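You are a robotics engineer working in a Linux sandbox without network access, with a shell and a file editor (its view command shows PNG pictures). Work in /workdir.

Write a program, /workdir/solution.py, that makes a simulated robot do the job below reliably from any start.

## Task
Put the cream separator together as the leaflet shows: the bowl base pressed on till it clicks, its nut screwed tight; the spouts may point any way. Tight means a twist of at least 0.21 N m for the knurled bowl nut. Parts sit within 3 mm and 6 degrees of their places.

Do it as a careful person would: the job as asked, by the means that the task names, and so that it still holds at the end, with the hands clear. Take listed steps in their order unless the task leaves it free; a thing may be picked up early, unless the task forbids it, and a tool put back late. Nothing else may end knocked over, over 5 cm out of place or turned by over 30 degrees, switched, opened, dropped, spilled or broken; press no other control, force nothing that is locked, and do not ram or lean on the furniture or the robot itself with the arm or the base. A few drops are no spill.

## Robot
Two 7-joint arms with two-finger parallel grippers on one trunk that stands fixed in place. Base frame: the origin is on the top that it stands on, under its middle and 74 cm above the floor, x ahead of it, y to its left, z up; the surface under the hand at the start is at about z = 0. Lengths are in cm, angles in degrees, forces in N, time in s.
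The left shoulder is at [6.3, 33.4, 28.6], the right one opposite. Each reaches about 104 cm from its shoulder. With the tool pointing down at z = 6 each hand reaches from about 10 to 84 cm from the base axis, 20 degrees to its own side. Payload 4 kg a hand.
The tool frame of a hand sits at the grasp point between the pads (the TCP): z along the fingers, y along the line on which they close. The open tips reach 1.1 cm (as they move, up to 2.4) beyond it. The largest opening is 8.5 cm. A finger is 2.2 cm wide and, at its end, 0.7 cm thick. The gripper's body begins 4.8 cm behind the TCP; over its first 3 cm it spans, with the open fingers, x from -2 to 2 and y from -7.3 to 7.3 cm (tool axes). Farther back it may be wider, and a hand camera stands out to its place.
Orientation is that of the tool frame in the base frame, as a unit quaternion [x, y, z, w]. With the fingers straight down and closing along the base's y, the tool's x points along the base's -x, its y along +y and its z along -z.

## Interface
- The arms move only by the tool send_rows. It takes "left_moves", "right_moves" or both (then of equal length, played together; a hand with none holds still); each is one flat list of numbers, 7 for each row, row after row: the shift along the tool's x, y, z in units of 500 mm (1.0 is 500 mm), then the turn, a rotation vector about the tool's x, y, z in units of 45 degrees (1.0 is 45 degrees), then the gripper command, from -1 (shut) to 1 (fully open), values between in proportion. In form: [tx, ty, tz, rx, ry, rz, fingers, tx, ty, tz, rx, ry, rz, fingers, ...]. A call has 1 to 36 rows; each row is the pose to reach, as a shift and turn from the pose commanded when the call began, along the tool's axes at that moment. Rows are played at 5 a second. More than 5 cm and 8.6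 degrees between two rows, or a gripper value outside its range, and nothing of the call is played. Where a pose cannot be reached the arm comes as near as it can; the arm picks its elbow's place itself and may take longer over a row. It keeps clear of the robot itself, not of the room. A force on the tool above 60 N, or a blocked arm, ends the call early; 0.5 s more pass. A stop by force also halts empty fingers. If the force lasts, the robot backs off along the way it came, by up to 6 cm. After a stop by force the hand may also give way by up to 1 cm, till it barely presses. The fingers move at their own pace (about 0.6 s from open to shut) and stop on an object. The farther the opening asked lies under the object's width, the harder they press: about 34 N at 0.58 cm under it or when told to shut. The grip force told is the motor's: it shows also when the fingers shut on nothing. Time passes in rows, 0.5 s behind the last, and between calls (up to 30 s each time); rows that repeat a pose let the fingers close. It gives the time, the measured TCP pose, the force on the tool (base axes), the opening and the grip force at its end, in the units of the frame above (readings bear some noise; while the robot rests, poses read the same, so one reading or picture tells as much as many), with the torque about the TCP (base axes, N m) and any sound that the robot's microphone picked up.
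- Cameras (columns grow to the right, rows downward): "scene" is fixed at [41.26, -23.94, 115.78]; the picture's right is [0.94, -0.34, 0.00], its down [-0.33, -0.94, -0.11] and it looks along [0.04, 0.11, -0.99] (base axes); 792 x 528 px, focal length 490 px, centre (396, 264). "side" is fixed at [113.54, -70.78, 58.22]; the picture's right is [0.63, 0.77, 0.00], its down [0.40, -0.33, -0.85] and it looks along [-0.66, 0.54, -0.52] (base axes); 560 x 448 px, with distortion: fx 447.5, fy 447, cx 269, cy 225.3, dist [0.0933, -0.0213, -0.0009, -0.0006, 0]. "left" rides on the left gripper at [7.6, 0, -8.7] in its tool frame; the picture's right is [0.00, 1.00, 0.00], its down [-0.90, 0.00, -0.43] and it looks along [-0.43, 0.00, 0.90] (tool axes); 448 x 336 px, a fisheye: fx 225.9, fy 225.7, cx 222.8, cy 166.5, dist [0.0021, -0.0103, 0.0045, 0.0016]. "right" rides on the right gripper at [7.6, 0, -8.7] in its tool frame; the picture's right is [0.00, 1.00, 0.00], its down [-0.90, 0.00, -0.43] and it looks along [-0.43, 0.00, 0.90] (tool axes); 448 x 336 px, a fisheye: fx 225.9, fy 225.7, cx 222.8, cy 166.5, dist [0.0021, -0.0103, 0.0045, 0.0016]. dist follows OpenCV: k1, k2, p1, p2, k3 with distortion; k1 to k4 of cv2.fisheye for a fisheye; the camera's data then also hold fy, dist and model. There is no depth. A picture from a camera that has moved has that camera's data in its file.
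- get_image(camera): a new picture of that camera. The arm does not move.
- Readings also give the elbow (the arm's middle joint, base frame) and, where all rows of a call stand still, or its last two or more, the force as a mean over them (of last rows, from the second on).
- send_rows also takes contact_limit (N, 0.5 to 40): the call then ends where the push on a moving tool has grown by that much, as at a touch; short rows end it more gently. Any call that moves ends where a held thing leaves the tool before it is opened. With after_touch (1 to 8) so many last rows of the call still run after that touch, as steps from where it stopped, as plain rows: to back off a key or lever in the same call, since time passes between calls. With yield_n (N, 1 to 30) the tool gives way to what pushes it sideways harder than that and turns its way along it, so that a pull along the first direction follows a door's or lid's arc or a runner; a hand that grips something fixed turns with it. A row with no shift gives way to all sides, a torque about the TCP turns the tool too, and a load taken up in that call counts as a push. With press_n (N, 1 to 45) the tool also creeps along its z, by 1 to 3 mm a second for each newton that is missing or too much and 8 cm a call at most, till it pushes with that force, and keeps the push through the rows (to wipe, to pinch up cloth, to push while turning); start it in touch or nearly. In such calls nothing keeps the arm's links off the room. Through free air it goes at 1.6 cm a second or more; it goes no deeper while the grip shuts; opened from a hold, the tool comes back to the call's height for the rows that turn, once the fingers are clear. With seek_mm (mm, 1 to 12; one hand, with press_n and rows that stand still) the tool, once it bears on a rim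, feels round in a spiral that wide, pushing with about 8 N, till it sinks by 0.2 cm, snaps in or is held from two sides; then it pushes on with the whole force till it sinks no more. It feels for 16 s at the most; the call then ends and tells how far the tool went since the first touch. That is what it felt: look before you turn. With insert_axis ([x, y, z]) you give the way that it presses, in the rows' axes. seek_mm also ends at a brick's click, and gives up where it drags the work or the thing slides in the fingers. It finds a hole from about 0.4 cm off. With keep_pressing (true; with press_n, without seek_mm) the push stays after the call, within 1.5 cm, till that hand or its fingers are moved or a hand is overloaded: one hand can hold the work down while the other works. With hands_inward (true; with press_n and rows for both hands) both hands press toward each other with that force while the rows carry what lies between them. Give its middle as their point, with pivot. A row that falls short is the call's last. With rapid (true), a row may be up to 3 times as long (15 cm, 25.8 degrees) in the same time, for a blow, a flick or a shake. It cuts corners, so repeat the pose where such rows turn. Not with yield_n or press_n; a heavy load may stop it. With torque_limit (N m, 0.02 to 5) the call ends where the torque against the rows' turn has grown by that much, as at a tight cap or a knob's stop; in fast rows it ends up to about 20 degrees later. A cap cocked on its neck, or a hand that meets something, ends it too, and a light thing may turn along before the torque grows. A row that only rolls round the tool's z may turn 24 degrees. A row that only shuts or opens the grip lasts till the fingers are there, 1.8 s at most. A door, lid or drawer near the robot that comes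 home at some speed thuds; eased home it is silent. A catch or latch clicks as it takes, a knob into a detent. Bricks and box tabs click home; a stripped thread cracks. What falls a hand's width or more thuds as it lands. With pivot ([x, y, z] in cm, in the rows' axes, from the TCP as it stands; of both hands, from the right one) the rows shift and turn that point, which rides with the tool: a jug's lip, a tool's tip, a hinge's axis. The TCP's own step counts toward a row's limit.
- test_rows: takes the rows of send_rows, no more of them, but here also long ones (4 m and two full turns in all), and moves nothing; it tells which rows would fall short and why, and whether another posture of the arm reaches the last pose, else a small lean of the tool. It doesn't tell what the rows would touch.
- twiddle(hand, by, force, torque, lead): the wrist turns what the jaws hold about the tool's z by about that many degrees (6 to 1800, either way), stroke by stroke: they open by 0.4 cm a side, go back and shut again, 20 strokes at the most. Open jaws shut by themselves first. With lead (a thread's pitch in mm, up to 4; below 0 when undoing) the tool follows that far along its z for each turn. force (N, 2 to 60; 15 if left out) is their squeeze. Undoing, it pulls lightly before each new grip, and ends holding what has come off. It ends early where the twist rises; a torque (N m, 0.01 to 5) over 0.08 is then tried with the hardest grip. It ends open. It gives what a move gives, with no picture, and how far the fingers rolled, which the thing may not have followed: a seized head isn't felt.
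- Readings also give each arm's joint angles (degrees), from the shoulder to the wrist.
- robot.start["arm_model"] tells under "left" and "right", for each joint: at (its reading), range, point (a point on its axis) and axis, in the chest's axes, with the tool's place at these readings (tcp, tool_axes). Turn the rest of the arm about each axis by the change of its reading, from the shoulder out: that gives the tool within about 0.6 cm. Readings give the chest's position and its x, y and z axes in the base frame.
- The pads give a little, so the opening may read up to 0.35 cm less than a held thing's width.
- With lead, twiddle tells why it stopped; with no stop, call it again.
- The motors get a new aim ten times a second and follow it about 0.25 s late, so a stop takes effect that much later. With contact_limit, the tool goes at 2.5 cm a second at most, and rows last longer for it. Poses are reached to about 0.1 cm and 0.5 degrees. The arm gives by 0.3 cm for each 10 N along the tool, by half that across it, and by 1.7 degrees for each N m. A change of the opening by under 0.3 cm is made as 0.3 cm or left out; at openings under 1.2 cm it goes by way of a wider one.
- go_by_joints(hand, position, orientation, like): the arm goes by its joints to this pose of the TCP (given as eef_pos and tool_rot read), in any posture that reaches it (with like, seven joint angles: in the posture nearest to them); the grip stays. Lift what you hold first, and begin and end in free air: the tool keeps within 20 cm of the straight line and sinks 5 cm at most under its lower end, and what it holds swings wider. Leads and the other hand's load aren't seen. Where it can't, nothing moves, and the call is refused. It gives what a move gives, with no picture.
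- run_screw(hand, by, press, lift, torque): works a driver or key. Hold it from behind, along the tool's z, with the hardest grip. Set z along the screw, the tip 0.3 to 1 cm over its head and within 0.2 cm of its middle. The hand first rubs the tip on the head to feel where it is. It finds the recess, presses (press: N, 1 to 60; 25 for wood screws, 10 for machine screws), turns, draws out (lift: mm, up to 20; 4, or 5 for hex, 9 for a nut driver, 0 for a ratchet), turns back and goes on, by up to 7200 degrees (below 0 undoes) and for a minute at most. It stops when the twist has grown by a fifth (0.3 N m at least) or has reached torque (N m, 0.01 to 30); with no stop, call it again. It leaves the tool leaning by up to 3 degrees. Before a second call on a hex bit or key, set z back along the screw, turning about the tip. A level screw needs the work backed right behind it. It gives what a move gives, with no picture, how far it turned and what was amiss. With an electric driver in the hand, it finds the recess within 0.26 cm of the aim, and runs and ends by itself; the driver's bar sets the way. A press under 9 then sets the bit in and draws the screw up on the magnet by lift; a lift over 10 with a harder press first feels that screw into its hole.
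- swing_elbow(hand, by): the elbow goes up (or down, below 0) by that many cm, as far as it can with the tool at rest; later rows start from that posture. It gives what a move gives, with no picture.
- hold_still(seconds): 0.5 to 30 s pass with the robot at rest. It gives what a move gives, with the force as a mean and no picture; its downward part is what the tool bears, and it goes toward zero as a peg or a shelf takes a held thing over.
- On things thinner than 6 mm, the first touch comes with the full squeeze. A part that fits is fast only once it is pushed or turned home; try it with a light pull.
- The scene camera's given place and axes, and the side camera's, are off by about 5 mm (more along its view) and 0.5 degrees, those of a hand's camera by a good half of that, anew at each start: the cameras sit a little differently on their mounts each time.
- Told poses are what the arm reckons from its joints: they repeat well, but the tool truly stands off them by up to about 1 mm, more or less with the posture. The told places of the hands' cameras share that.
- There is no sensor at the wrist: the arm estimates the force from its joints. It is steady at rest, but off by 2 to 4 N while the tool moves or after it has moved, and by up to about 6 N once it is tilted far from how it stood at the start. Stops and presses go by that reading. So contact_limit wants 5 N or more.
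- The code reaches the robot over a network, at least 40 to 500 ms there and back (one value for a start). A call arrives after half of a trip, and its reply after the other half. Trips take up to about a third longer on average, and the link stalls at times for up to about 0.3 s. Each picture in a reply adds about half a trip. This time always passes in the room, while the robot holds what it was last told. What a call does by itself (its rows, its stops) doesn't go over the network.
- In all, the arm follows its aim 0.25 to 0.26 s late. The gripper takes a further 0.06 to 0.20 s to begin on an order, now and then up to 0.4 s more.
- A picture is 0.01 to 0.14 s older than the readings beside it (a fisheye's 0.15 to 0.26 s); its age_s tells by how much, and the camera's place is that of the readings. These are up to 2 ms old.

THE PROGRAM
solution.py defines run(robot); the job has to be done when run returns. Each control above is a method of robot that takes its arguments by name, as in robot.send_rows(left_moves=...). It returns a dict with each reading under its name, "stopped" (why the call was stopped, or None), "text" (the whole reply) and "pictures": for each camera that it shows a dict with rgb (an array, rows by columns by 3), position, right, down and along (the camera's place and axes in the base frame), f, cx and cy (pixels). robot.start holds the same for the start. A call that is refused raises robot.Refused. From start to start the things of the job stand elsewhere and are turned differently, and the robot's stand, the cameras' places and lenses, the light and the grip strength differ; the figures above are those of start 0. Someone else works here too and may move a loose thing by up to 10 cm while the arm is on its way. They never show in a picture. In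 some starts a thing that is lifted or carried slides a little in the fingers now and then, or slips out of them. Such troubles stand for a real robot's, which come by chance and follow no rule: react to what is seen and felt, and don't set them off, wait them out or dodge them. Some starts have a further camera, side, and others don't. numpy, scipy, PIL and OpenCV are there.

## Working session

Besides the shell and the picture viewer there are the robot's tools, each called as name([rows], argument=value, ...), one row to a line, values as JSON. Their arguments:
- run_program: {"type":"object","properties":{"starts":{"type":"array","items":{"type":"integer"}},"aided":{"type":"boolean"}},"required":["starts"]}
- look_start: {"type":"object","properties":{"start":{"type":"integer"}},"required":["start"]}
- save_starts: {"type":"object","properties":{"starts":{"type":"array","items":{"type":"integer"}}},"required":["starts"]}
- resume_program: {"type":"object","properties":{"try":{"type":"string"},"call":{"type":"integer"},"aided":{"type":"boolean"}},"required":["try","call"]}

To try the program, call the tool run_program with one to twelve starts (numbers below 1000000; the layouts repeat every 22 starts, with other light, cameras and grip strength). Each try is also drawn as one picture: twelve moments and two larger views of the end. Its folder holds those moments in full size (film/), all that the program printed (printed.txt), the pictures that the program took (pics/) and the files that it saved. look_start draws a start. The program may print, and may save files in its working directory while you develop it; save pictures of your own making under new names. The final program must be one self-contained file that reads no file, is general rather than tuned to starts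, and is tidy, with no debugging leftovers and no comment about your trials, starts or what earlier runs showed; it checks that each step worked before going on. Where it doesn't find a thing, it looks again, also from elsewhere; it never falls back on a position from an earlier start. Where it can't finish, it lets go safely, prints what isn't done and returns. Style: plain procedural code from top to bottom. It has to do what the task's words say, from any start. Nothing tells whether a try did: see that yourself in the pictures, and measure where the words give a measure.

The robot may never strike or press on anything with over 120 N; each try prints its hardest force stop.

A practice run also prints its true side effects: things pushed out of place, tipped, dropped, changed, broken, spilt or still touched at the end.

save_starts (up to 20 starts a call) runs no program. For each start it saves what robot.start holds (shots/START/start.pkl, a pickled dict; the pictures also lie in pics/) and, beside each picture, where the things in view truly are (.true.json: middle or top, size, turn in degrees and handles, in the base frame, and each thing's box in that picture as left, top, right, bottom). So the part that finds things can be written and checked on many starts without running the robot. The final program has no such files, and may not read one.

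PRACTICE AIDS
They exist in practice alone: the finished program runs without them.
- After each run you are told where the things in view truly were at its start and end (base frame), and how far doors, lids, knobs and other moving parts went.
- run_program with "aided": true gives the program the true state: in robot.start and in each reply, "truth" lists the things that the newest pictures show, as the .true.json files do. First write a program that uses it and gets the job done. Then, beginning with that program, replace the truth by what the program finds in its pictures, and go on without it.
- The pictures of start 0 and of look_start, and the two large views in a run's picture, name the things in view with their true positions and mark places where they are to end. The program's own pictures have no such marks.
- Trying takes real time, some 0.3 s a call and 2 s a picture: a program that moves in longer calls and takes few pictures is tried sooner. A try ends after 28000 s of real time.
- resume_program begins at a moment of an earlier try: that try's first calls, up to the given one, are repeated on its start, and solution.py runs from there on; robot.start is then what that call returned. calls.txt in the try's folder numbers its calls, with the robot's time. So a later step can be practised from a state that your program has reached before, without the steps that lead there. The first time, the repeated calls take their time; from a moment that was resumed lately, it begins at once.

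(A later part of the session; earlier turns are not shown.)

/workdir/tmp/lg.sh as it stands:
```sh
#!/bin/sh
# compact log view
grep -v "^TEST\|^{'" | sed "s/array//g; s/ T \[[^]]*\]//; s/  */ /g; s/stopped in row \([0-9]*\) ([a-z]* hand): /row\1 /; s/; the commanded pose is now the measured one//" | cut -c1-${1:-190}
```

run_program(starts=[0,1,2,4,5,6,7,8,9,11], aided=true)

```text
start 0: the program ran to its end; ended at 288 s after 89 calls; force stops 0; side effects: sep skim on the floor; picture: runs/019_start0/film.png
truly, at the start (base frame, cm): bowl distributor middle [55.2, -34.8, 3.0], turned 139.0 degrees; bowl disc middle [79.2, -30.7, 3.5], turned 135.0 degrees; bowl disc middle [73.9, -25.4, 3.5], turned 135.0 degrees; bowl disc middle [68.6, -20.1, 3.5], turned 135.0 degrees; bowl disc middle [63.3, -14.8, 3.5], turned 135.0 degrees; bowl disc middle [73.9, -36.1, 3.5], turned 135.0 degrees; bowl disc middle [68.6, -30.8, 3.5], turned 135.0 degrees; bowl disc middle [63.3, -25.5, 3.5], turned 135.0 degrees; necked disc middle [61.1, -40.5, 1.7], turned 148.0 degrees; bowl hood middle [72.5, -48.3, 3.9], turned 142.0 degrees; skim milk spout middle [44.8, 4.3, 3.7], turned -51.0 degrees; cream spout middle [26.9, 21.4, 2.4], turned -48.0 degrees; float chamber middle [25.1, -5.0, 1.7], turned 129.0 degrees; milk float middle [55.6, -10.7, 1.2], turned 139.0 degrees; milk tank middle [13.6, 9.5, 3.6], turned 146.0 degrees; tap plug middle [57.9, -20.2, 5.1], turned 135.0 degrees
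truly, at the end (base frame, cm): bowl distributor middle [55.2, -34.8, 3.0], turned 139.0 degrees; bowl disc middle [79.2, -30.7, 3.5], turned 135.0 degrees; bowl disc middle [73.9, -25.4, 3.5], turned 135.0 degrees; bowl disc middle [68.6, -20.1, 3.5], turned 135.0 degrees; bowl disc middle [63.3, -14.8, 3.5], turned 135.0 degrees; bowl disc middle [73.9, -36.1, 3.5], turned 135.0 degrees; bowl disc middle [68.6, -30.8, 3.5], turned 135.0 degrees; bowl disc middle [63.3, -25.5, 3.5], turned 135.0 degrees; necked disc middle [61.1, -40.5, 1.7], turned 148.0 degrees; bowl hood middle [72.5, -48.3, 3.9], turned 142.0 degrees; skim milk spout middle [56.3, 28.1, -69.2], turned -131.0 degrees; cream spout middle [26.9, 21.4, 2.4], turned -48.0 degrees; float chamber middle [25.1, -5.0, 1.7], turned 129.0 degrees; milk float middle [55.6, -10.7, 1.2], turned 139.0 degrees; milk tank middle [13.6, 9.5, 3.6], turned 146.0 degrees; tap plug middle [57.9, -20.2, 5.1], turned 135.0 degrees
Not done, still to be fitted: skim spout, cream spout, float chamber, float, tank, tap plug

start 1: the program ran to its end; ended at 318 s after 93 calls; force stops 0; side effects: sep skim on the floor; picture: runs/019_start1/film.png
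truly, at the start (base frame, cm): bowl distributor middle [38.4, -14.0, 3.0], turned 84.0 degrees; bowl disc middle [54.3, -27.8, 3.5], turned 90.0 degrees; bowl disc middle [54.3, -20.3, 3.5], turned 90.0 degrees; bowl disc middle [54.3, -12.8, 3.5], turned 90.0 degrees; bowl disc middle [54.3, -5.3, 3.5], turned 90.0 degrees; bowl disc middle [46.7, -27.8, 3.5], turned 90.0 degrees; bowl disc middle [46.7, -20.3, 3.5], turned 90.0 degrees; bowl disc middle [46.7, -12.8, 3.5], turned 90.0 degrees; necked disc middle [34.8, -25.3, 1.7], turned 69.0 degrees; bowl hood middle [28.7, -35.3, 3.9], turned 114.0 degrees; skim milk spout middle [54.9, 18.4, 3.7], turned -103.0 degrees; cream spout middle [51.5, 47.0, 2.4], turned -94.0 degrees; float chamber middle [34.4, 26.7, 1.7], turned 60.0 degrees; milk float middle [51.2, 4.0, 1.2], turned 90.0 degrees; milk tank middle [29.2, 46.1, 3.6], turned 95.0 degrees; tap plug middle [46.7, -5.3, 5.1], turned 90.0 degrees
truly, at the end (base frame, cm): bowl distributor middle [38.4, -14.0, 3.0], turned 84.0 degrees; bowl disc middle [54.3, -27.8, 3.5], turned 90.0 degrees; bowl disc middle [54.3, -20.3, 3.5], turned 90.0 degrees; bowl disc middle [54.3, -12.8, 3.5], turned 90.0 degrees; bowl disc middle [54.3, -5.3, 3.5], turned 90.0 degrees; bowl disc middle [46.7, -27.8, 3.5], turned 90.0 degrees; bowl disc middle [46.7, -20.3, 3.5], turned 90.0 degrees; bowl disc middle [46.7, -12.8, 3.5], turned 90.0 degrees; necked disc middle [34.8, -25.3, 1.7], turned 69.0 degrees; bowl hood middle [28.7, -35.3, 3.9], turned 114.0 degrees; skim milk spout middle [75.3, 51.3, -70.3], turned 74.0 degrees; cream spout middle [51.5, 47.0, 2.4], turned -94.0 degrees; float chamber middle [34.4, 26.7, 1.7], turned 60.0 degrees; milk float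 middle [51.2, 4.0, 1.2], turned 90.0 degrees; milk tank middle [29.2, 46.1, 3.6], turned 95.0 degrees; tap plug middle [46.7, -5.3, 5.1], turned 90.0 degrees
Not done, still to be fitted: skim spout, cream spout, float chamber, float, tank, tap plug

start 2: the program ran to its end; ended at 919 s after 381 calls; force stops 0; side effects: none; picture: runs/019_start2/film.png
truly, at the start (base frame, cm): bowl distributor middle [30.4, -44.7, 3.0], turned 89.0 degrees; bowl disc middle [49.3, -62.7, 3.5], turned 90.0 degrees; bowl disc middle [49.3, -55.2, 3.5], turned 90.0 degrees; bowl disc middle [49.3, -47.7, 3.5], turned 90.0 degrees; bowl disc middle [49.3, -40.2, 3.5], turned 90.0 degrees; bowl disc middle [41.7, -62.7, 3.5], turned 90.0 degrees; bowl disc middle [41.7, -55.2, 3.5], turned 90.0 degrees; bowl disc middle [41.7, -47.7, 3.5], turned 90.0 degrees; necked disc middle [29.0, -57.0, 1.7], turned 95.0 degrees; bowl hood middle [32.7, -65.9, 3.9], turned 93.0 degrees; skim milk spout middle [49.6, -13.6, 3.7], turned -103.0 degrees; cream spout middle [45.4, 7.6, 2.4], turned -94.0 degrees; float chamber middle [26.3, -12.0, 1.7], turned 106.0 degrees; milk float middle [45.4, -32.4, 1.2], turned 90.0 degrees; milk tank middle [23.0, 12.0, 3.6], turned 83.0 degrees; tap plug middle [41.7, -40.2, 5.1], turned 90.0 degrees
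truly, at the end (base frame, cm): bowl distributor middle [30.4, -44.7, 3.0], turned 89.0 degrees; bowl disc middle [49.3, -62.7, 3.5], turned 90.0 degrees; bowl disc middle [49.3, -55.2, 3.5], turned 90.0 degrees; bowl disc middle [49.3, -47.7, 3.5], turned 90.0 degrees; bowl disc middle [49.3, -40.2, 3.5], turned 90.0 degrees; bowl disc middle [41.7, -62.7, 3.5], turned 90.0 degrees; bowl disc middle [41.7, -55.2, 3.5], turned 90.0 degrees; bowl disc middle [41.7, -47.8, 3.5], turned 94.0 degrees; necked disc middle [29.0, -57.0, 1.7], turned 95.0 degrees; bowl hood middle [32.7, -65.9, 3.9], turned 93.0 degrees; skim milk spout middle [34.2, -27.6, 9.3], turned -126.0 degrees; cream spout middle [38.1, -22.6, 14.8], turned 50.0 degrees; float chamber middle [36.2, -24.9, 18.3], turned 22.0 degrees; milk float middle [36.1, -24.9, 18.7], turned -179.0 degrees; milk tank middle [36.2, -24.9, 23.0], turned 26.0 degrees; tap plug middle [42.1, -44.5, 2.2], turned 91.0 degrees
Not done, still to be fitted: tank, tap plug

start 4: the program ran to its end; ended at 331 s after 110 calls; force stops 0; side effects: sep cream on the floor; picture: runs/019_start4/film.png
truly, at the start (base frame, cm): bowl distributor middle [55.6, -35.7, 3.0], turned 123.0 degrees; bowl disc middle [79.2, -30.7, 3.5], turned 135.0 degrees; bowl disc middle [73.9, -25.4, 3.5], turned 135.0 degrees; bowl disc middle [68.6, -20.1, 3.5], turned 135.0 degrees; bowl disc middle [63.3, -14.8, 3.5], turned 135.0 degrees; bowl disc middle [73.9, -36.1, 3.5], turned 135.0 degrees; bowl disc middle [68.6, -30.8, 3.5], turned 135.0 degrees; bowl disc middle [63.3, -25.5, 3.5], turned 135.0 degrees; necked disc middle [62.0, -41.1, 1.7], turned 159.0 degrees; bowl hood middle [76.9, -46.5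, 3.9], turned 113.0 degrees; skim milk spout middle [44.9, 2.8, 3.7], turned -45.0 degrees; cream spout middle [30.8, 16.5, 2.4], turned -45.0 degrees; float chamber middle [26.2, -3.8, 1.7], turned 132.0 degrees; milk float middle [53.6, -8.9, 1.2], turned 135.0 degrees; milk tank middle [13.2, 10.4, 3.6], turned 137.0 degrees; tap plug middle [58.0, -20.2, 5.1], turned 135.0 degrees
truly, at the end (base frame, cm): bowl distributor middle [55.6, -35.7, 3.0], turned 123.0 degrees; bowl disc middle [79.2, -30.7, 3.5], turned 135.0 degrees; bowl disc middle [73.9, -25.4, 3.5], turned 135.0 degrees; bowl disc middle [68.6, -20.1, 3.5], turned 135.0 degrees; bowl disc middle [63.3, -14.8, 3.5], turned 135.0 degrees; bowl disc middle [73.9, -36.1, 3.5], turned 135.0 degrees; bowl disc middle [68.6, -30.8, 3.5], turned 135.0 degrees; bowl disc middle [63.3, -25.5, 3.5], turned 135.0 degrees; necked disc middle [62.0, -41.1, 1.7], turned 159.0 degrees; bowl hood middle [76.9, -46.5, 3.9], turned 113.0 degrees; skim milk spout middle [40.7, -15.3, 9.3], turned -143.0 degrees; cream spout middle [87.1, 32.1, -71.6], turned 74.0 degrees; float chamber middle [26.2, -3.8, 1.7], turned 132.0 degrees; milk float middle [53.6, -8.9, 1.2], turned 135.0 degrees; milk tank middle [13.2, 10.4, 3.6], turned 137.0 degrees; tap plug middle [58.0, -20.2, 5.1], turned 135.0 degrees
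Not done, still to be fitted: cream spout, float chamber, float, tank, tap plug

start 5: the program ran to its end; ended at 900 s after 368 calls; force stops 0; side effects: none; picture: runs/019_start5/film.png
truly, at the start (base frame, cm): bowl distributor middle [30.8, -55.3, 3.0], turned 100.0 degrees; bowl disc middle [54.3, -67.8, 3.5], turned 90.0 degrees; bowl disc middle [54.3, -60.3, 3.5], turned 90.0 degrees; bowl disc middle [54.3, -52.8, 3.5], turned 90.0 degrees; bowl disc middle [54.3, -45.3, 3.5], turned 90.0 degrees; bowl disc middle [46.7, -67.8, 3.5], turned 90.0 degrees; bowl disc middle [46.7, -60.3, 3.5], turned 90.0 degrees; bowl disc middle [46.7, -52.8, 3.5], turned 90.0 degrees; necked disc middle [32.6, -63.2, 1.7], turned 91.0 degrees; bowl hood middle [35.4, -74.5, 3.9], turned 62.0 degrees; skim milk spout middle [53.2, -17.3, 3.7], turned -98.0 degrees; cream spout middle [55.3, 3.8, 2.4], turned -84.0 degrees; float chamber middle [23.1, -23.9, 1.7], turned 70.0 degrees; milk float middle [52.1, -35.2, 1.2], turned 93.0 degrees; milk tank middle [31.1, 4.3, 3.6], turned 99.0 degrees; tap plug middle [46.7, -45.3, 5.1], turned 90.0 degrees
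truly, at the end (base frame, cm): bowl distributor middle [30.8, -55.3, 3.0], turned 100.0 degrees; bowl disc middle [54.3, -67.8, 3.5], turned 90.0 degrees; bowl disc middle [54.3, -60.3, 3.5], turned 90.0 degrees; bowl disc middle [54.3, -52.8, 3.5], turned 90.0 degrees; bowl disc middle [54.3, -45.3, 3.5], turned 90.0 degrees; bowl disc middle [46.7, -67.8, 3.5], turned 90.0 degrees; bowl disc middle [46.7, -60.3, 3.5], turned 90.0 degrees; bowl disc middle [46.7, -52.8, 3.5], turned 90.0 degrees; necked disc middle [32.6, -63.2, 1.7], turned 91.0 degrees; bowl hood middle [35.4, -74.5, 3.9], turned 62.0 degrees; skim milk spout middle [38.0, -31.1, 9.3], turned -161.0 degrees; cream spout middle [39.5, -27.7, 14.8], turned 119.0 degrees; float chamber middle [41.0, -30.1, 18.5], turned 19.0 degrees; milk float middle [41.0, -30.0, 18.9], turned 103.0 degrees; milk tank middle [41.0, -29.8, 23.2], turned 49.0 degrees; tap plug middle [48.2, -37.8, 1.1], turned -81.0 degrees
Not done, still to be fitted: tap plug

start 6: the program ran to its end; ended at 507 s after 151 calls; force stops 0; side effects: none; picture: runs/019_start6/film.png
truly, at the start (base frame, cm): bowl distributor middle [30.2, -49.6, 3.0], turned 78.0 degrees; bowl disc middle [49.3, -62.7, 3.5], turned 90.0 degrees; bowl disc middle [49.3, -55.2, 3.5], turned 90.0 degrees; bowl disc middle [49.3, -47.7, 3.5], turned 90.0 degrees; bowl disc middle [49.3, -40.2, 3.5], turned 90.0 degrees; bowl disc middle [41.7, -62.7, 3.5], turned 90.0 degrees; bowl disc middle [41.7, -55.2, 3.5], turned 90.0 degrees; bowl disc middle [41.7, -47.7, 3.5], turned 90.0 degrees; necked disc middle [32.5, -59.2, 1.7], turned 99.0 degrees; bowl hood middle [29.3, -67.9, 3.9], turned 96.0 degrees; skim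 milk spout middle [48.9, -13.3, 3.7], turned -104.0 degrees; cream spout middle [47.9, 11.0, 2.4], turned -86.0 degrees; float chamber middle [22.9, -13.9, 1.7], turned 116.0 degrees; milk float middle [47.1, -30.6, 1.2], turned 82.0 degrees; milk tank middle [30.7, 12.0, 3.6], turned 91.0 degrees; tap plug middle [41.7, -40.2, 5.1], turned 90.0 degrees
truly, at the end (base frame, cm): bowl distributor middle [30.2, -49.6, 3.0], turned 78.0 degrees; bowl disc middle [49.3, -62.7, 3.5], turned 90.0 degrees; bowl disc middle [49.3, -55.2, 3.5], turned 90.0 degrees; bowl disc middle [49.3, -47.7, 3.5], turned 90.0 degrees; bowl disc middle [49.3, -40.2, 3.5], turned 90.0 degrees; bowl disc middle [41.7, -62.7, 3.5], turned 90.0 degrees; bowl disc middle [41.7, -55.2, 3.5], turned 90.0 degrees; bowl disc middle [41.7, -47.7, 3.5], turned 90.0 degrees; necked disc middle [32.5, -59.2, 1.7], turned 99.0 degrees; bowl hood middle [29.3, -67.9, 3.9], turned 96.0 degrees; skim milk spout middle [35.1, -28.0, 9.3], turned -107.0 degrees; cream spout middle [33.2, -26.2, 14.8], turned -159.0 degrees; float chamber middle [18.2, -4.0, 1.7], turned -41.0 degrees; milk float middle [47.1, -30.6, 1.2], turned 82.0 degrees; milk tank middle [34.1, 20.7, 3.6], turned 91.0 degrees; tap plug middle [41.7, -40.2, 5.1], turned 90.0 degrees
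Not done, still to be fitted: float chamber, float, tank, tap plug

start 7: the program ran to its end; ended at 699 s after 245 calls; force stops 0; side effects: sep cream is still touched; picture: runs/019_start7/film.png
truly, at the start (base frame, cm): bowl distributor middle [33.3, -53.2, 3.0], turned 93.0 degrees; bowl disc middle [54.3, -67.8, 3.5], turned 90.0 degrees; bowl disc middle [54.3, -60.3, 3.5], turned 90.0 degrees; bowl disc middle [54.3, -52.8, 3.5], turned 90.0 degrees; bowl disc middle [54.3, -45.3, 3.5], turned 90.0 degrees; bowl disc middle [46.7, -67.8, 3.5], turned 90.0 degrees; bowl disc middle [46.7, -60.3, 3.5], turned 90.0 degrees; bowl disc middle [46.7, -52.8, 3.5], turned 90.0 degrees; necked disc middle [33.2, -64.2, 1.7], turned 77.0 degrees; bowl hood middle [37.3, -73.6, 3.9], turned 111.0 degrees; skim milk spout middle [54.5, -18.1, 3.7], turned -94.0 degrees; cream spout middle [53.4, 7.5, 2.4], turned -89.0 degrees; float chamber middle [34.5, -11.4, 1.7], turned 84.0 degrees; milk float middle [52.3, -36.2, 1.2], turned 70.0 degrees; milk tank middle [34.9, 8.0, 3.6], turned 112.0 degrees; tap plug middle [46.7, -45.3, 5.1], turned 90.0 degrees
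truly, at the end (base frame, cm): bowl distributor middle [33.3, -53.2, 3.0], turned 93.0 degrees; bowl disc middle [54.3, -67.8, 3.5], turned 90.0 degrees; bowl disc middle [54.3, -60.3, 3.5], turned 90.0 degrees; bowl disc middle [54.3, -52.8, 3.5], turned 90.0 degrees; bowl disc middle [54.3, -45.3, 3.5], turned 90.0 degrees; bowl disc middle [46.7, -67.8, 3.5], turned 90.0 degrees; bowl disc middle [46.7, -60.3, 3.5], turned 90.0 degrees; bowl disc middle [46.7, -52.8, 3.5], turned 90.0 degrees; necked disc middle [33.2, -64.2, 1.7], turned 77.0 degrees; bowl hood middle [37.3, -73.6, 3.9], turned 111.0 degrees; skim milk spout middle [37.1, -42.3, 4.5], turned -128.0 degrees; cream spout middle [42.7, -27.3, 17.7], turned 41.0 degrees; float chamber middle [34.5, -11.4, 1.7], turned 84.0 degrees; milk float middle [50.0, -36.7, 1.2], turned 72.0 degrees; milk tank middle [34.9, 8.0, 3.6], turned 112.0 degrees; tap plug middle [46.7, -45.3, 5.1], turned 90.0 degrees
CRASH

start 8: the program ran to its end; ended at 572 s after 268 calls; force stops 0; side effects: none; picture: runs/019_start8/film.png
truly, at the start (base frame, cm): bowl distributor middle [32.0, -54.7, 3.0], turned 87.0 degrees; bowl disc middle [54.3, -67.7, 3.5], turned 90.0 degrees; bowl disc middle [54.3, -60.2, 3.5], turned 90.0 degrees; bowl disc middle [54.3, -52.7, 3.5], turned 90.0 degrees; bowl disc middle [54.3, -45.2, 3.5], turned 90.0 degrees; bowl disc middle [46.7, -67.7, 3.5], turned 90.0 degrees; bowl disc middle [46.7, -60.2, 3.5], turned 90.0 degrees; bowl disc middle [46.7, -52.7, 3.5], turned 90.0 degrees; necked disc middle [36.5, -62.6, 1.7], turned 73.0 degrees; bowl hood middle [34.8, -72.6, 3.9], turned 58.0 degrees; skim milk spout middle [53.3, -18.5, 3.7],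 turned -91.0 degrees; cream spout middle [50.6, 9.0, 2.4], turned -93.0 degrees; float chamber middle [31.8, -18.3, 1.7], turned 118.0 degrees; milk float middle [51.7, -37.0, 1.2], turned 87.0 degrees; milk tank middle [30.1, 8.2, 3.6], turned 78.0 degrees; tap plug middle [46.7, -45.2, 5.1], turned 90.0 degrees
truly, at the end (base frame, cm): bowl distributor middle [32.0, -54.7, 3.0], turned 87.0 degrees; bowl disc middle [54.3, -67.7, 3.5], turned 90.0 degrees; bowl disc middle [54.3, -60.2, 3.5], turned 90.0 degrees; bowl disc middle [54.3, -52.7, 3.5], turned 90.0 degrees; bowl disc middle [54.3, -45.2, 3.5], turned 90.0 degrees; bowl disc middle [46.7, -67.7, 3.5], turned 90.0 degrees; bowl disc middle [46.7, -60.2, 3.5], turned 90.0 degrees; bowl disc middle [46.7, -52.7, 3.5], turned 90.0 degrees; necked disc middle [36.5, -62.6, 1.7], turned 73.0 degrees; bowl hood middle [34.8, -72.6, 3.9], turned 58.0 degrees; skim milk spout middle [38.0, -30.8, 9.3], turned -164.0 degrees; cream spout middle [38.3, -31.3, 14.8], turned -152.0 degrees; float chamber middle [41.0, -29.8, 18.3], turned 79.0 degrees; milk float middle [41.0, -29.9, 18.7], turned 143.0 degrees; milk tank middle [41.0, -30.0, 23.0], turned 30.0 degrees; tap plug middle [41.0, -30.0, 24.1], turned 73.0 degrees
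The separator is put together.

start 9: the program ran to its end; ended at 553 s after 225 calls; force stops 0; side effects: sep chamber on the floor; sep float on the floor; picture: runs/019_start9/film.png
truly, at the start (base frame, cm): bowl distributor middle [37.5, -35.2, 3.0], turned 101.0 degrees; bowl disc middle [79.2, -30.7, 3.5], turned 135.0 degrees; bowl disc middle [73.9, -25.4, 3.5], turned 135.0 degrees; bowl disc middle [68.6, -20.1, 3.5], turned 135.0 degrees; bowl disc middle [63.3, -14.8, 3.5], turned 135.0 degrees; bowl disc middle [73.9, -36.1, 3.5], turned 135.0 degrees; bowl disc middle [68.6, -30.8, 3.5], turned 135.0 degrees; bowl disc middle [63.3, -25.5, 3.5], turned 135.0 degrees; necked disc middle [45.5, -45.1, 1.7], turned 165.0 degrees; bowl hood middle [70.1, -48.6, 3.9], turned 146.0 degrees; skim milk spout middle [44.0, 3.9, 3.7], turned -43.0 degrees; cream spout middle [31.4, 18.9, 2.4], turned -45.0 degrees; float chamber middle [29.2, -4.1, 1.7], turned 124.0 degrees; milk float middle [53.6, -8.8, 1.2], turned 148.0 degrees; milk tank middle [15.3, 7.4, 3.6], turned 128.0 degrees; tap plug middle [58.0, -20.2, 5.1], turned 135.0 degrees
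truly, at the end (base frame, cm): bowl distributor middle [37.5, -35.2, 3.0], turned 101.0 degrees; bowl disc middle [79.2, -30.7, 3.5], turned 135.0 degrees; bowl disc middle [73.9, -25.4, 3.5], turned 135.0 degrees; bowl disc middle [68.6, -20.1, 3.5], turned 135.0 degrees; bowl disc middle [63.4, -14.9, 3.6], turned 89.0 degrees; bowl disc middle [73.9, -36.1, 3.5], turned 135.0 degrees; bowl disc middle [68.6, -30.8, 3.5], turned 135.0 degrees; bowl disc middle [63.3, -25.5, 3.5], turned 135.0 degrees; necked disc middle [45.5, -45.1, 1.7], turned 165.0 degrees; bowl hood middle [70.1, -48.6, 3.9], turned 146.0 degrees; skim milk spout middle [58.5, -13.6, 5.7], turned -46.0 degrees; cream spout middle [62.6, -9.6, 5.6], turned -55.0 degrees; float chamber middle [75.6, 42.5, -72.3], turned 107.0 degrees; milk float middle [206.3, 86.7, -71.6], turned 68.0 degrees; milk tank middle [43.0, -13.4, 9.8], turned 137.0 degrees; tap plug middle [58.0, -20.2, 5.1], turned 135.0 degrees
Not done, still to be fitted: tank, tap plug

start 11: the program ran to its end; ended at 523 s after 289 calls; force stops 0; side effects: none; picture: runs/019_start11/film.png
truly, at the start (base frame, cm): bowl distributor middle [17.1, -47.6, 3.0], turned 113.0 degrees; bowl disc middle [44.3, -67.8, 3.5], turned 90.0 degrees; bowl disc middle [44.3, -60.3, 3.5], turned 90.0 degrees; bowl disc middle [44.3, -52.8, 3.5], turned 90.0 degrees; bowl disc middle [44.3, -45.3, 3.5], turned 90.0 degrees; bowl disc middle [36.7, -67.8, 3.5], turned 90.0 degrees; bowl disc middle [36.7, -60.3, 3.5], turned 90.0 degrees; bowl disc middle [36.7, -52.8, 3.5], turned 90.0 degrees; necked disc middle [24.0, -60.2, 1.7], turned 118.0 degrees; bowl hood middle [28.3, -75.8, 3.9], turned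 95.0 degrees; skim milk spout middle [43.6, -19.5, 3.7], turned -102.0 degrees; cream spout middle [38.7, 4.9, 2.4], turned -73.0 degrees; float chamber middle [16.6, -12.3, 1.7], turned 114.0 degrees; milk float middle [41.8, -37.0, 1.2], turned 95.0 degrees; milk tank middle [18.3, 6.4, 3.6], turned 91.0 degrees; tap plug middle [36.7, -45.3, 5.1], turned 90.0 degrees
truly, at the end (base frame, cm): bowl distributor middle [17.1, -47.6, 3.0], turned 113.0 degrees; bowl disc middle [44.3, -67.8, 3.5], turned 90.0 degrees; bowl disc middle [44.3, -60.3, 3.5], turned 90.0 degrees; bowl disc middle [44.3, -52.8, 3.5], turned 90.0 degrees; bowl disc middle [44.3, -45.3, 3.5], turned 90.0 degrees; bowl disc middle [36.7, -67.8, 3.5], turned 90.0 degrees; bowl disc middle [36.7, -60.3, 3.5], turned 90.0 degrees; bowl disc middle [36.7, -52.8, 3.5], turned 90.0 degrees; necked disc middle [24.0, -60.2, 1.7], turned 118.0 degrees; bowl hood middle [28.3, -75.8, 3.9], turned 95.0 degrees; skim milk spout middle [27.9, -30.3, 9.3], turned -176.0 degrees; cream spout middle [28.1, -31.3, 14.8], turned -157.0 degrees; float chamber middle [31.1, -30.0, 18.3], turned -16.0 degrees; milk float middle [31.1, -30.0, 18.7], turned 117.0 degrees; milk tank middle [31.1, -30.0, 23.0], turned 31.0 degrees; tap plug middle [31.1, -30.0, 24.1], turned 82.0 degrees
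The separator is put together.
```

```bash
cd /workdir; sed -n '/== fit skim spout 0/,$p' runs/019_start7/log.txt | grep -v "^steady\|^spot" | tmp/lg.sh 190 | head -120; tail -30 runs/019_start7/log.txt | tmp/lg.sh 250
```

```text
== fit skim spout 0
plan skim spout right [20.58 0. 1. ] 5.9
 #42 t=126.5 r [ 52.86 -10. 14.36 20.73 -0. 0. ] F [0.4, 0.3, 0.3] gap 1.96 0.0 J [ 0 47 -49 84 37 66 -34] 
plan skim spout right [20.65 0. 1. ] 5.9
 #44 t=128.1 r [52.85 -9.95 10.58 20.73 -0. 0. ] F [-0.4, -0.2, 0.7] gap 1.96 0.0 J [ 1 50 -46 86 39 61 -35] 
 #46 t=129.2 r [52.86 -9.96 10.6 20.73 -0. 0. ] F [-0.3, -0.2, 0.7] gap 1.96 0.0 J [ 1 50 -46 86 39 61 -35] 
 #47 t=130.7 r [ 52.92 -10.03 9.13 20.73 -0. 0. ] F [-0.1, 1.1, 1.3] gap 1.96 0.0 J [ 1 51 -46 87 41 60 -36] 
 #48 t=132.9 r [ 52.89 -10.01 7.85 20.73 -0. 0. ] F [-0.2, -0.2, 1.0] gap 1.96 0.0 J [ 1 52 -46 87 41 59 -37] 
 #49 t=134.3 r [ 52.89 -10.01 7.84 20.73 -0. 0. ] F [-0.4, -0.7, 0.8] gap 0.49 42.7 J [ 1 52 -46 87 41 59 -37] 
 true in tool skim milk spout [-1.26 8.17 4.14] tilt 0 [54.6, -18.1, 3.7]
gripped skim spout [ 54.8 -15.06 0. ] [ 54.84 -15.08 0. ] [0. 0. 1.] 0.77 gap 0.49
 #51 t=135.9 r [52.85 -9.97 10.32 20.73 0.04 0.23] F [-2.1, -1.1, -3.7] gap 0.49 42.3 J [ 0 50 -47 86 39 61 -36] 
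 #52 t=138.3 r [ 41.38 -24.72 18.01 -4.47 -0.12 0.22] F [1.6, 0.3, -1.7] gap 0.49 42.2 J [-26 26 -52 111 24 55 -43] 
 true in tool skim milk spout [-1.24 8.22 4.18] tilt 0 [39.5, -32.8, 13.8]
hold skim spout (([0.03, 5.43, 7.84]), ([ 0., 0., -1.])) shift [ 0.02 -0.07 -0.11] turn 0.4 match 0.80
 #54 t=140.3 r [ 41.41 -24.62 15.85 -4.47 0. -0.11] F [1.8, -1.0, -0.8] gap 0.49 42.1 J [-23 27 -50 113 27 52 -45] 
 #55 t=142.3 r [ 41.46 -24.62 15.08 -4.47 0. -0.11] F [0.4, -0.9, -2.0] gap 0.49 42.7 J [-23 28 -49 114 28 50 -46] 
 #56 t=143.3 r [ 41.41 -24.63 14.31 -4.47 -0.11 -0.12] F [0.4, -0.8, -1.9] gap 0.49 42.4 J [-22 29 -48 115 29 49 -47] 
 #57 t=145.7 r [ 41.45 -24.64 13.42 -4.47 0. -0.11] F [0.2, 0.2, 0.1] gap 0.49 42.5 J [-21 30 -47 115 30 48 -48] ['row9 touch']
 #58 t=147.1 r [ 41.45 -24.62 13.42 -4.47 0. -0.11] F [-0.2, -0.3, -0.5] gap 0.49 42.5 J [-21 30 -47 115 30 48 -48] ['row4 touch']
down skim spout 0 False (([ 41.06, -30.06, 5.59]), ([0., 0., 1.])) rest 5.62
 #59 t=148.3 r [ 41.45 -24.63 13.42 -4.47 0. -0.11] F [0.2, -0.3, -0.6] gap 1.28 0.1 J [-21 30 -47 115 30 48 -48] 
 #60 t=149.7 r [ 41.42 -24.61 16.49 -4.47 0.12 -0.11] F [-0.9, -0.8, -2.4] gap 1.28 0.0 J [-23 26 -50 113 26 52 -44] 
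 #61 t=150.7 r [ 41.42 -24.61 16.44 -4.47 0. -0.11] F [-0.8, -0.9, -2.4] gap 1.28 0.1 J [-23 26 -50 113 26 52 -44] 
seated skim spout 1 [0.08 0.11 0.09] tilt 0.2 match 0.85
== fit cream spout 0
plan cream spout right [42.8 0. 1. ] 5.9
 #63 t=154.7 r [49.78 14.63 11.72 42.82 -0.08 -0.21] F [0.2, -0.5, -1.4] gap 2.0 0.1 J [ 32 63 -47 51 42 80 -24] 
plan cream spout right [42.83 0. -1. ] 5.9
 #65 t=156.6 r [57.05 6.55 7.97 42.71 0.04 0.11] F [-1.1, -0.6, 0.0] gap 2.0 0.1 J [ 21 66 -47 54 44 75 -16] 
 #67 t=157.9 r [57. 6.69 7.98 42.82 0.04 0.11] F [-0.2, 0.1, -0.8] gap 2.0 0.1 J [ 21 66 -47 54 44 75 -16] 
 #68 t=159.7 r [56.93 6.64 5.83 42.82 -0. 0. ] F [0.6, -0.2, 1.2] gap 2.0 0.0 J [ 21 67 -47 55 44 73 -17] 
 #69 t=161.8 r [57. 6.7 4.58 42.71 0.04 0.11] F [1.0, -0.5, -0.2] gap 2.0 0.1 J [ 21 68 -46 55 44 72 -17] 
 #70 t=163.2 r [57. 6.7 4.58 42.82 -0. 0. ] F [1.2, -0.9, -0.3] gap 0.52 42.9 J [ 21 68 -46 55 44 72 -17] 
 true in tool cream spout [-2.1 -3.03 2.18] tilt 0 [53.4, 7.5, 2.4]
gripped cream spout [53.31 10.64 0. ] [53.39 10.62 0. ] [0. 0. 1.] 0.82 gap 0.52
 #72 t=164.8 r [57.01 6.7 7.15 42.71 0.11 -0.04] F [0.8, 0.0, -2.1] gap 0.52 42.9 J [ 22 66 -46 54 43 74 -16] 
 #73 t=168.7 r [ 41.53 -35.41 21.23 5.39 -0.34 0.02] F [-0.1, 0.8, -3.6] gap 0.52 43.0 J [-48 23 -59 109 23 61 -15] 
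 true in tool cream spout [-2.04 -3.02 2.14] tilt 0 [39.2, -32.6, 19.1]
hold cream spout (([ 0.01, -5.33, 4.58]), ([ 0., 0., -1.])) shift [ 0.02 0. -0.04] turn 0.2 match 0.75
 #75 t=171.1 r [ 41.59 -35.39 18.34 5.5 -0.34 0.02] F [0.9, -0.9, -1.1] gap 0.52 42.8 J [-45 26 -56 112 26 56 -18] 
 #76 t=171.9 r [ 41.59 -35.38 18.36 5.39 -0.34 0.02] F [0.9, -0.9, -1.0] gap 0.52 43.3 J [-45 26 -56 112 26 56 -18] 
 #77 t=173.6 r [ 41.63 -35.41 18.13 5.62 -0.34 0.02] F [-0.8, 0.3, 1.7] gap 0.52 42.9 J [-45 26 -56 112 26 56 -18] ['row6 touch']
 #78 t=175.1 r [ 41.64 -35.42 18.13 5.62 -0.34 0.13] F [-0.9, 0.7, 0.5] gap 0.52 42.7 J [-45 26 -56 112 26 56 -18] ['row4 touch']
down cream spout 0 False (([ 41.1 , -30.11, 13.56]), ([ 0.01, -0. , 1. ])) rest 12.42
 true in tool cream spout [-2.14 -3.04 2.15] tilt 0 [39.2, -32.6, 16.0]
hold cream spout (([ 0.01, -5.33, 4.58]), ([ 0., 0., -1.])) shift [-0.02 0.04 -0.04] turn 0.2 match 0.77
 #80 t=176.3 r [ 41.59 -35.44 18.59 5.5 -0.34 0.02] F [-0.9, 0.4, -3.6] gap 0.52 42.7 J [-46 25 -56 112 25 56 -17] 
 #81 t=177.1 r [ 41.6 -35.44 18.58 5.5 -0.34 0.02] F [-1.0, 0.5, -3.7] gap 0.52 42.9 J [-46 25 -56 112 25 56 -17] 
 #82 t=177.8 r [ 41.57 -35.43 18.34 5.62 -0.34 0.02] F [-1.6, -2.4, -3.4] gap 0.52 42.4 J [-45 26 -56 112 26 56 -17] 
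 #83 t=179.4 r [ 41.62 -35.43 18.13 5.62 -0.34 0.02] F [0.4, -1.8, 0.8] gap 0.52 42.2 J [-45 26 -56 112 26 56 -18] ['row5 touch']
 #84 t=180.9 r [ 41.63 -35.44 18.12 5.62 -0.46 0.02] F [0.7, -2.1, -0.2] gap 0.52 42.1 J [-45 26 -56 112 26 56 -18] ['row4 touch']
down cream spout 1 False (([ 41.09, -30.14, 13.54]), ([0.01, 0. , 1. ])) rest 12.42
 #85 t=197.9 r [ 41.96 -35.61 17.97 9.52 -0.33 0.14] F [-3.3, -0.7, 5.3] gap 0.52 42.5 J [-44 26 -55 112 26 56 -13] ['the right tool went since the first touch: [0.35, -0.13, -0.12]']
 #86 t=199.4 r [ 42.04 -35.65 17.94 9.52 -0.47 -0.08] F [-2.4, -1.3, 2.3] gap 0.52 41.9 J [-44 26 -54 111 26 56 -13] ['row4 touch']
down cream spout 1 True (([ 41.14, -30.4 , 13.35]), ([0.01, 0. , 1. ])) rest 12.42
 true in tool cream spout [-2.15 -3.05 2.15] tilt 1 [39.4, -33.0, 15.8]
hold cream spout (([ 0.01, -5.33, 4.58]), ([ 0., 0., -1.])) shift [ 0.03 0.03 -0.08] turn 0.9 match 0.77
 #88 t=200.6 r [ 42.06 -35.51 18.4 9.52 -0.01 -0.11] F [0.9, -1.9, -4.2] gap 0.52 42.1 J [-44 26 -55 112 25 56 -13] 
 #89 t=201.3 r [ 41.6 -35.32 18.39 5.73 0.45 -0.25] F [-0.9, 0.1, -2.1] gap 0.52 42.3 J [-44 24 -54 113 24 54 -16] 
 #90 t=202.1 r [ 41.63 -35.31 18.37 5.73 0.45 -0.14] F [-0.7, 0.0, -2.2] gap 0.52 42.8 J [-44 24 -54 113 24 54 -16] 
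 #91 t=203.9 r [ 41.64 -35.35 18.1 5.73 0.34 -0.13] F [1.3, 0.2, -1.3] gap 0.52 42.5 J [-44 24 -54 113 24 54 -16] ['row6 touch']
 #92 t=205.4 r [ 41.65 -35.37 18.09 5.73 0.34 -0.13] F [2.2, 0.5, -0.4] gap 0.52 42.6 J [-44 24 -54 113 24 54 -16] ['row4 touch']
down cream spout 2 False (([ 41.16, -30.07, 13.5 ]), ([-0.01, 0. , 1. ])) rest 12.42
 #93 t=222.6 r [ 41.91 -35.23 18.07 8.26 0.2 -0.36] F [-1.2, -1.9, 7.7] gap 0.52 42.7 J [-42 24 -52 112 24 54 -14] ['the right tool went since the first touch: [0.26, 0.13, -0.01]']
 #94 t=224.1 r [ 41.86 -35.27 18.09 8.15 0.08 -0.47] F [-1.2, -2.3, 0.6] gap 0.52 42.7 J [-42 24 -52 112 24 54 -13] ['row5 touch']
down cream spout 2 True (([ 41.13, -30.03, 13.47]), ([-0. , 0.01, 1. ])) rest 12.42
 #95 t=225.5 r [ 41.89 -35.08 20.54 8.26 0.09 -0.35] F [0.2, 0.6, -2.8] gap 0.52 42.5 J [-44 22 -54 110 21 58 -11] 
 #96 t=230.1 r [56.9 6.88 8.73 42.96 0.55 0.15] F [0.5, 0.2, -1.8] gap 0.52 42.7 J [ 22 64 -45 54 41 74 -15] 
 #97 t=234.3 r [56.92 6.95 4.57 43.07 0.85 0.28] F [0.5, -1.2, -0.2] gap 0.52 42.9 J [ 22 67 -44 56 43 70 -17] ['row18 touch']
 #98 t=235.9 r [56.93 6.97 4.57 43.07 0.81 0.17] F [-1.3, 0.4, 0.3] gap 0.52 42.7 J [ 22 67 -44 56 43 70 -17] ['row5 touch']
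 #99 t=237.1 r [56.91 6.92 4.56 43.07 0.11 -0.04] F [-0.5, 1.6, -0.6] gap 1.28 0.1 J [ 22 67 -44 55 42 71 -16] 
 #100 t=238.1 r [56.9 6.95 7.56 42.96 0.26 0.02] F [0.7, -1.3, -2.3] gap 1.28 0.0 J [ 22 65 -44 54 41 74 -15] 
== fit cream spout 1
 #101 t=244.2 r [ 44.82 -57.97 38.8 -32.16 0.05 0.25] F [0.8, 0.8, -2.1] gap 1.28 0.0 J [-54 24 -36 65 14 94 -10] 
 #102 t=248.7 l [ 43.4 15.6 20.1 -25.65 0.14 -0.09] F [-0.1, 0.1, 0.5] gap 8.51 0.0 J [ 42 21 24 103 -10 58 11] 
 #104 t=250.4 l [ 57.16 16.61 20.02 -25.65 0.16 -0.2 ] F [-0.8, 0.0, 1.4] gap 8.51 0.0 J [ 30 36 22 77 -14 69 19] 
 #106 t=252.2 l [ 51.11 4.07 20.06 -25.65 -0.14 0.09] F [0.0, -0.1, 0.8] gap 8.51 0.1 J [ 45 36 22 77 -14 69 4] 
likeliest cream spout [(([53.17, 10.76, 0.08]), ([ 0.01, -0. , 1. ]), 0.9), (([53.17, 10.76, 0.08]), ([ 0.01, -0. , 1. ]), 0.9), (([53.17, 10.76, 0.08]), ([ 0.01, -0. , 1. ]), 0.9)]
plan cream spout left [-25.82 0. 1. ] 5.4
 #108 t=255.6 l [ 55.54 15.59 11.81 -25.77 -0.16 0.2 ] F [0.6, 1.9, 1.5] gap 2.0 0.1 J [ 32 41 21 86 -16 56 19] 
plan cream spout left [-23.41 0. 1. ] 5.4
 #110 t=257.2 l [ 58.82 16.59 8.04 -23.54 0.07 0.25] F [-0.3, 1.7, 2.2] gap 2.0 0.0 J [ 28 47 20 82 -18 54 20] 
plan cream spout left [-22.39 0. 1. ] 5.4
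 #112 t=259.1 l [ 60.34 16.98 8.03 -22.6 0.07 0.25] F [-0.2, 0.4, 2.2] gap 2.0 0.0 J [ 27 48 20 78 -18 56 19] 
 #114 t=260.1 l [ 60.35 16.98 8.05 -22.6 0.07 0.25] F [-0.2, 0.2, 2.2] gap 2.0 0.1 J [ 27 48 20 78 -18 56 19] 
 #115 t=261.9 l [ 60.42 16.98 5.96 -22.6 0.07 0.25] F [0.2, 0.4, 1.8] gap 2.0 0.1 J [ 27 50 19 79 -18 54 19] 
 #116 t=264.1 l [ 60.37 16.98 4.67 -22.6 0.07 0.25] F [0.7, -0.5, 2.2] gap 2.0 0.1 J [ 27 51 20 80 -19 52 20] 
 #117 t=265.5 l [ 60.36 16.99 4.68 -22.6 0.09 0.13] F [0.3, 0.4, 2.1] gap 0.49 42.2 J [ 27 51 20 80 -19 52 20] 
 true in tool cream spout [1.26 8.14 2.26] tilt 0 [58.4, 9.0, 2.4]
gripped cream spout [58.29 12.03 0. ] [58.14 12.05 0. ] [0. 0. 1.] 0.77 gap 0.49
 #119 t=267.1 l [ 60.34 17.01 7.13 -22.6 0.18 0.27] F [1.9, 0.3, -1.9] gap 0.49 42.4 J [ 28 49 20 79 -18 55 20] 
 #120 t=271.6 l [ 41.06 -24.72 21.44 -1.38 -0. 0. ] F [-0.5, 1.5, -0.2] gap 0.49 41.8 J [ 64 60 27 27 -23 96 -51] 
 true in tool cream spout [1.34 8.15 2.34] tilt 0 [42.2, -32.9, 19.1]
hold cream spout (([-0.16, 5.42, 4.67]), ([ 0., -0., -1.])) shift [-0.01 -0.12 0.02] turn 0.1 match 0.76
 #122 t=274.0 l [ 41.12 -24.6 18.5 -1.6 -0. 0.11] F [0.4, -0.4, 0.3] gap 0.49 42.4 J [ 65 60 27 33 -23 90 -49] 
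 #123 t=274.9 l [ 41.12 -24.6 18.56 -1.6 -0. 0. ] F [0.0, -0.1, 0.3] gap 0.49 42.7 J [ 65 60 27 33 -23 90 -49] 
 #124 t=277.8 l [ 41.08 -24.72 17.96 -1.6 0.13 -0.8 ] F [-0.4, -1.5, 3.1] gap 0.49 42.9 J [ 66 59 26 36 -23 88 -49] ['row9 touch']
 #125 t=279.4 l [ 41.13 -24.75 17.76 -1.95 0.02 -0.92] F [-1.0, -0.9, 8.2] gap 0.49 42.6 J [ 65 59 26 36 -23 87 -48] 
 #126 t=282.0 l [ 41.13 -24.84 16.92 -1.95 0.15 -1.95] F [-1.4, 2.3, 11.3] gap 0.59 43.6 J [ 66 58 26 39 -23 84 -48] 
 SHORT left [ 41.12 -24.65 16.1 -1.5 0.09 0.13]
 #127 t=284.0 l [ 41.24 -24.9 16.24 -1.95 0.04 -2.06] F [-2.1, 3.5, 12.6] gap 0.76 45.0 J [ 66 58 26 40 -23 83 -47] 
down cream spout 0 False (([ 40.9 , -30.48, 11.77]), ([0. , 0.04, 1. ])) rest 12.42
 #128 t=286.3 l [ 41.4 -25.13 16.98 -2.06 0.19 -4.35] F [0.8, 0.6, 2.0] gap 1.28 0.0 J [ 65 57 25 43 -24 80 -46] ["left hand out of reach, approached as far as the arm can: row 1 (row 1: the
 SHORT left 
 #129 t=287.3 l [ 41.1 -24.36 18.14 -2.05 0.31 -4.47] F [1.3, -0.8, 0.1] gap 1.28 0.1 J [ 66 55 25 45 -23 80 -46] 
 SHORT left [ 41.12 -24.65 19.98 -1.5 0.09 0.13]
 #130 t=288.5 l [ 41.13 -24.19 20.72 -2.05 0.31 -4.47] F [0.1, -0.6, 0.0] gap 1.28 0.0 J [ 65 54 25 42 -23 84 -46] 
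 SHORT left [ 41.12 -24.65 20.72 -1.5 0.09 0.13]
seated cream spout 1 [ 0.01 0.02 -1.14] tilt 0.3 match 0.01
 #132 t=291.7 l [ 35.61 -19.53 24.91 -62. 4.01 -2. ] F [-0.3, 0.1, -0.9] gap 8.51 0.1 J [ 66 40 14 59 -12 78 9] 
 SHORT left [ 35.58 -20.39 25.22 -61.5 0. 0. ]
 #134 t=293.5 l [ 47.42 -27.64 25.09 -61.66 14.71 1.15] F [1.0, 1.1, 0.6] gap 8.51 0.0 J [ 59 54 14 33 -13 79 10] 
 #136 t=295.2 l [ 35.11 -34.22 25.14 -61.44 14.58 -1.37] F [0.7, 2.6, 1.4] gap 8.51 0.1 J [ 70 54 13 33 -12 79 -1] 
seated cream spout 3 [ 0.01 0.03 -1.71] tilt 0.6 match 0.06
== fit cream spout 2
 #138 t=302.2 l [45.5 57.82 38.87 31.69 0.05 -0.25] F [0.2, 1.1, 0.0] gap 8.51 0.0 J [ 0 27 59 66 -24 98 20] 
 #139 t=306.0 r [ 29.93 -31.1 19.99 5.62 0.23 -0.01] F [0.9, 0.2, -1.3] gap 8.51 0.0 J [-56 1 -60 128 1 51 1] 
 #141 t=307.9 r [ 41.17 -23.1 19.97 5.62 0.11 -0.01] F [-1.1, -0.7, -2.8] gap 8.51 0.1 J [-21 22 -49 109 20 57 -31] 
 #143 t=309.6 r [ 42.47 -36.91 19.96 5.62 0.23 0.1 ] F [0.3, 0.1, -0.7] gap 8.51 0.0 J [-43 22 -48 109 19 57 -8] 
 File "solution.py", line 1658, in fit_part
 if (kind not in FASTENED and on_seat(job, kind, thing["pose"])) or try_fitting(job, thing):
 ~~~~~~~~~~~^^^^^^^^^^^^
 File "solution.py", line 1645, in try_fitting
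 return passed is not None and put_on(job, thing, passed)
 ~~~~~~^^^^^^^^^^^^^^^^^^^^
 File "solution.py", line 1620, in put_on
 down = started or (carry(job, hand, thing, hold, hover) and set_down(job, hand, kind, hold, yaw))
 ~~~~~~~~^^^^^^^^^^^^^^^^^^^^^^^^^^^^
 File "solution.py", line 1533, in set_down
 hold = check_hold(job, hand, kind, hold)
 File "solution.py", line 1727, in check_hold
 new = _check_hold(job, hand, kind, hold)
 File "solution.py", line 1423, in check_hold
 other, other_match = search_pose([view], kind, middle, spans, freedom, axes, pivot, below)
 ~~~~~~~~~~~^^^^^^^^^^^^^^^^^^^^^^^^^^^^^^^^^^^^^^^^^^^^^^^^^^^^^^^^^^
 File "solution.py", line 544, in search_pose
 scores = edge_scores(views, kind, pose, flat, axes, pivot, others).reshape(changes.shape[:-1])
 ~~~~~~~~~~~^^^^^^^^^^^^^^^^^^^^^^^^^^^^^^^^^^^^^^^^^^^^^^
 File "solution.py", line 520, in edge_scores
 scores += edge_agreement(view, pixels, normals).mean(1)
 ~~~~~~~~~~~~~~^^^^^^^^^^^^^^^^^^^^^^^
 File "solution.py", line 419, in edge_agreement
 field = sample(view["edges"], pixels)
 File "solution.py", line 277, in sample
 values = cv2.remap(image, grid[..., 0], grid[..., 1], method)
cv2.error: OpenCV(4.12.0) /io/opencv/modules/imgproc/src/imgwarp.cpp:1713: error: (-215:Assertion failed) dst.cols < SHRT_MAX && dst.rows < SHRT_MAX && src.cols < SHRT_MAX && src.rows < SHRT_MAX in function 'remap'


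END skim spout 1 cpu 402 rss 934
```

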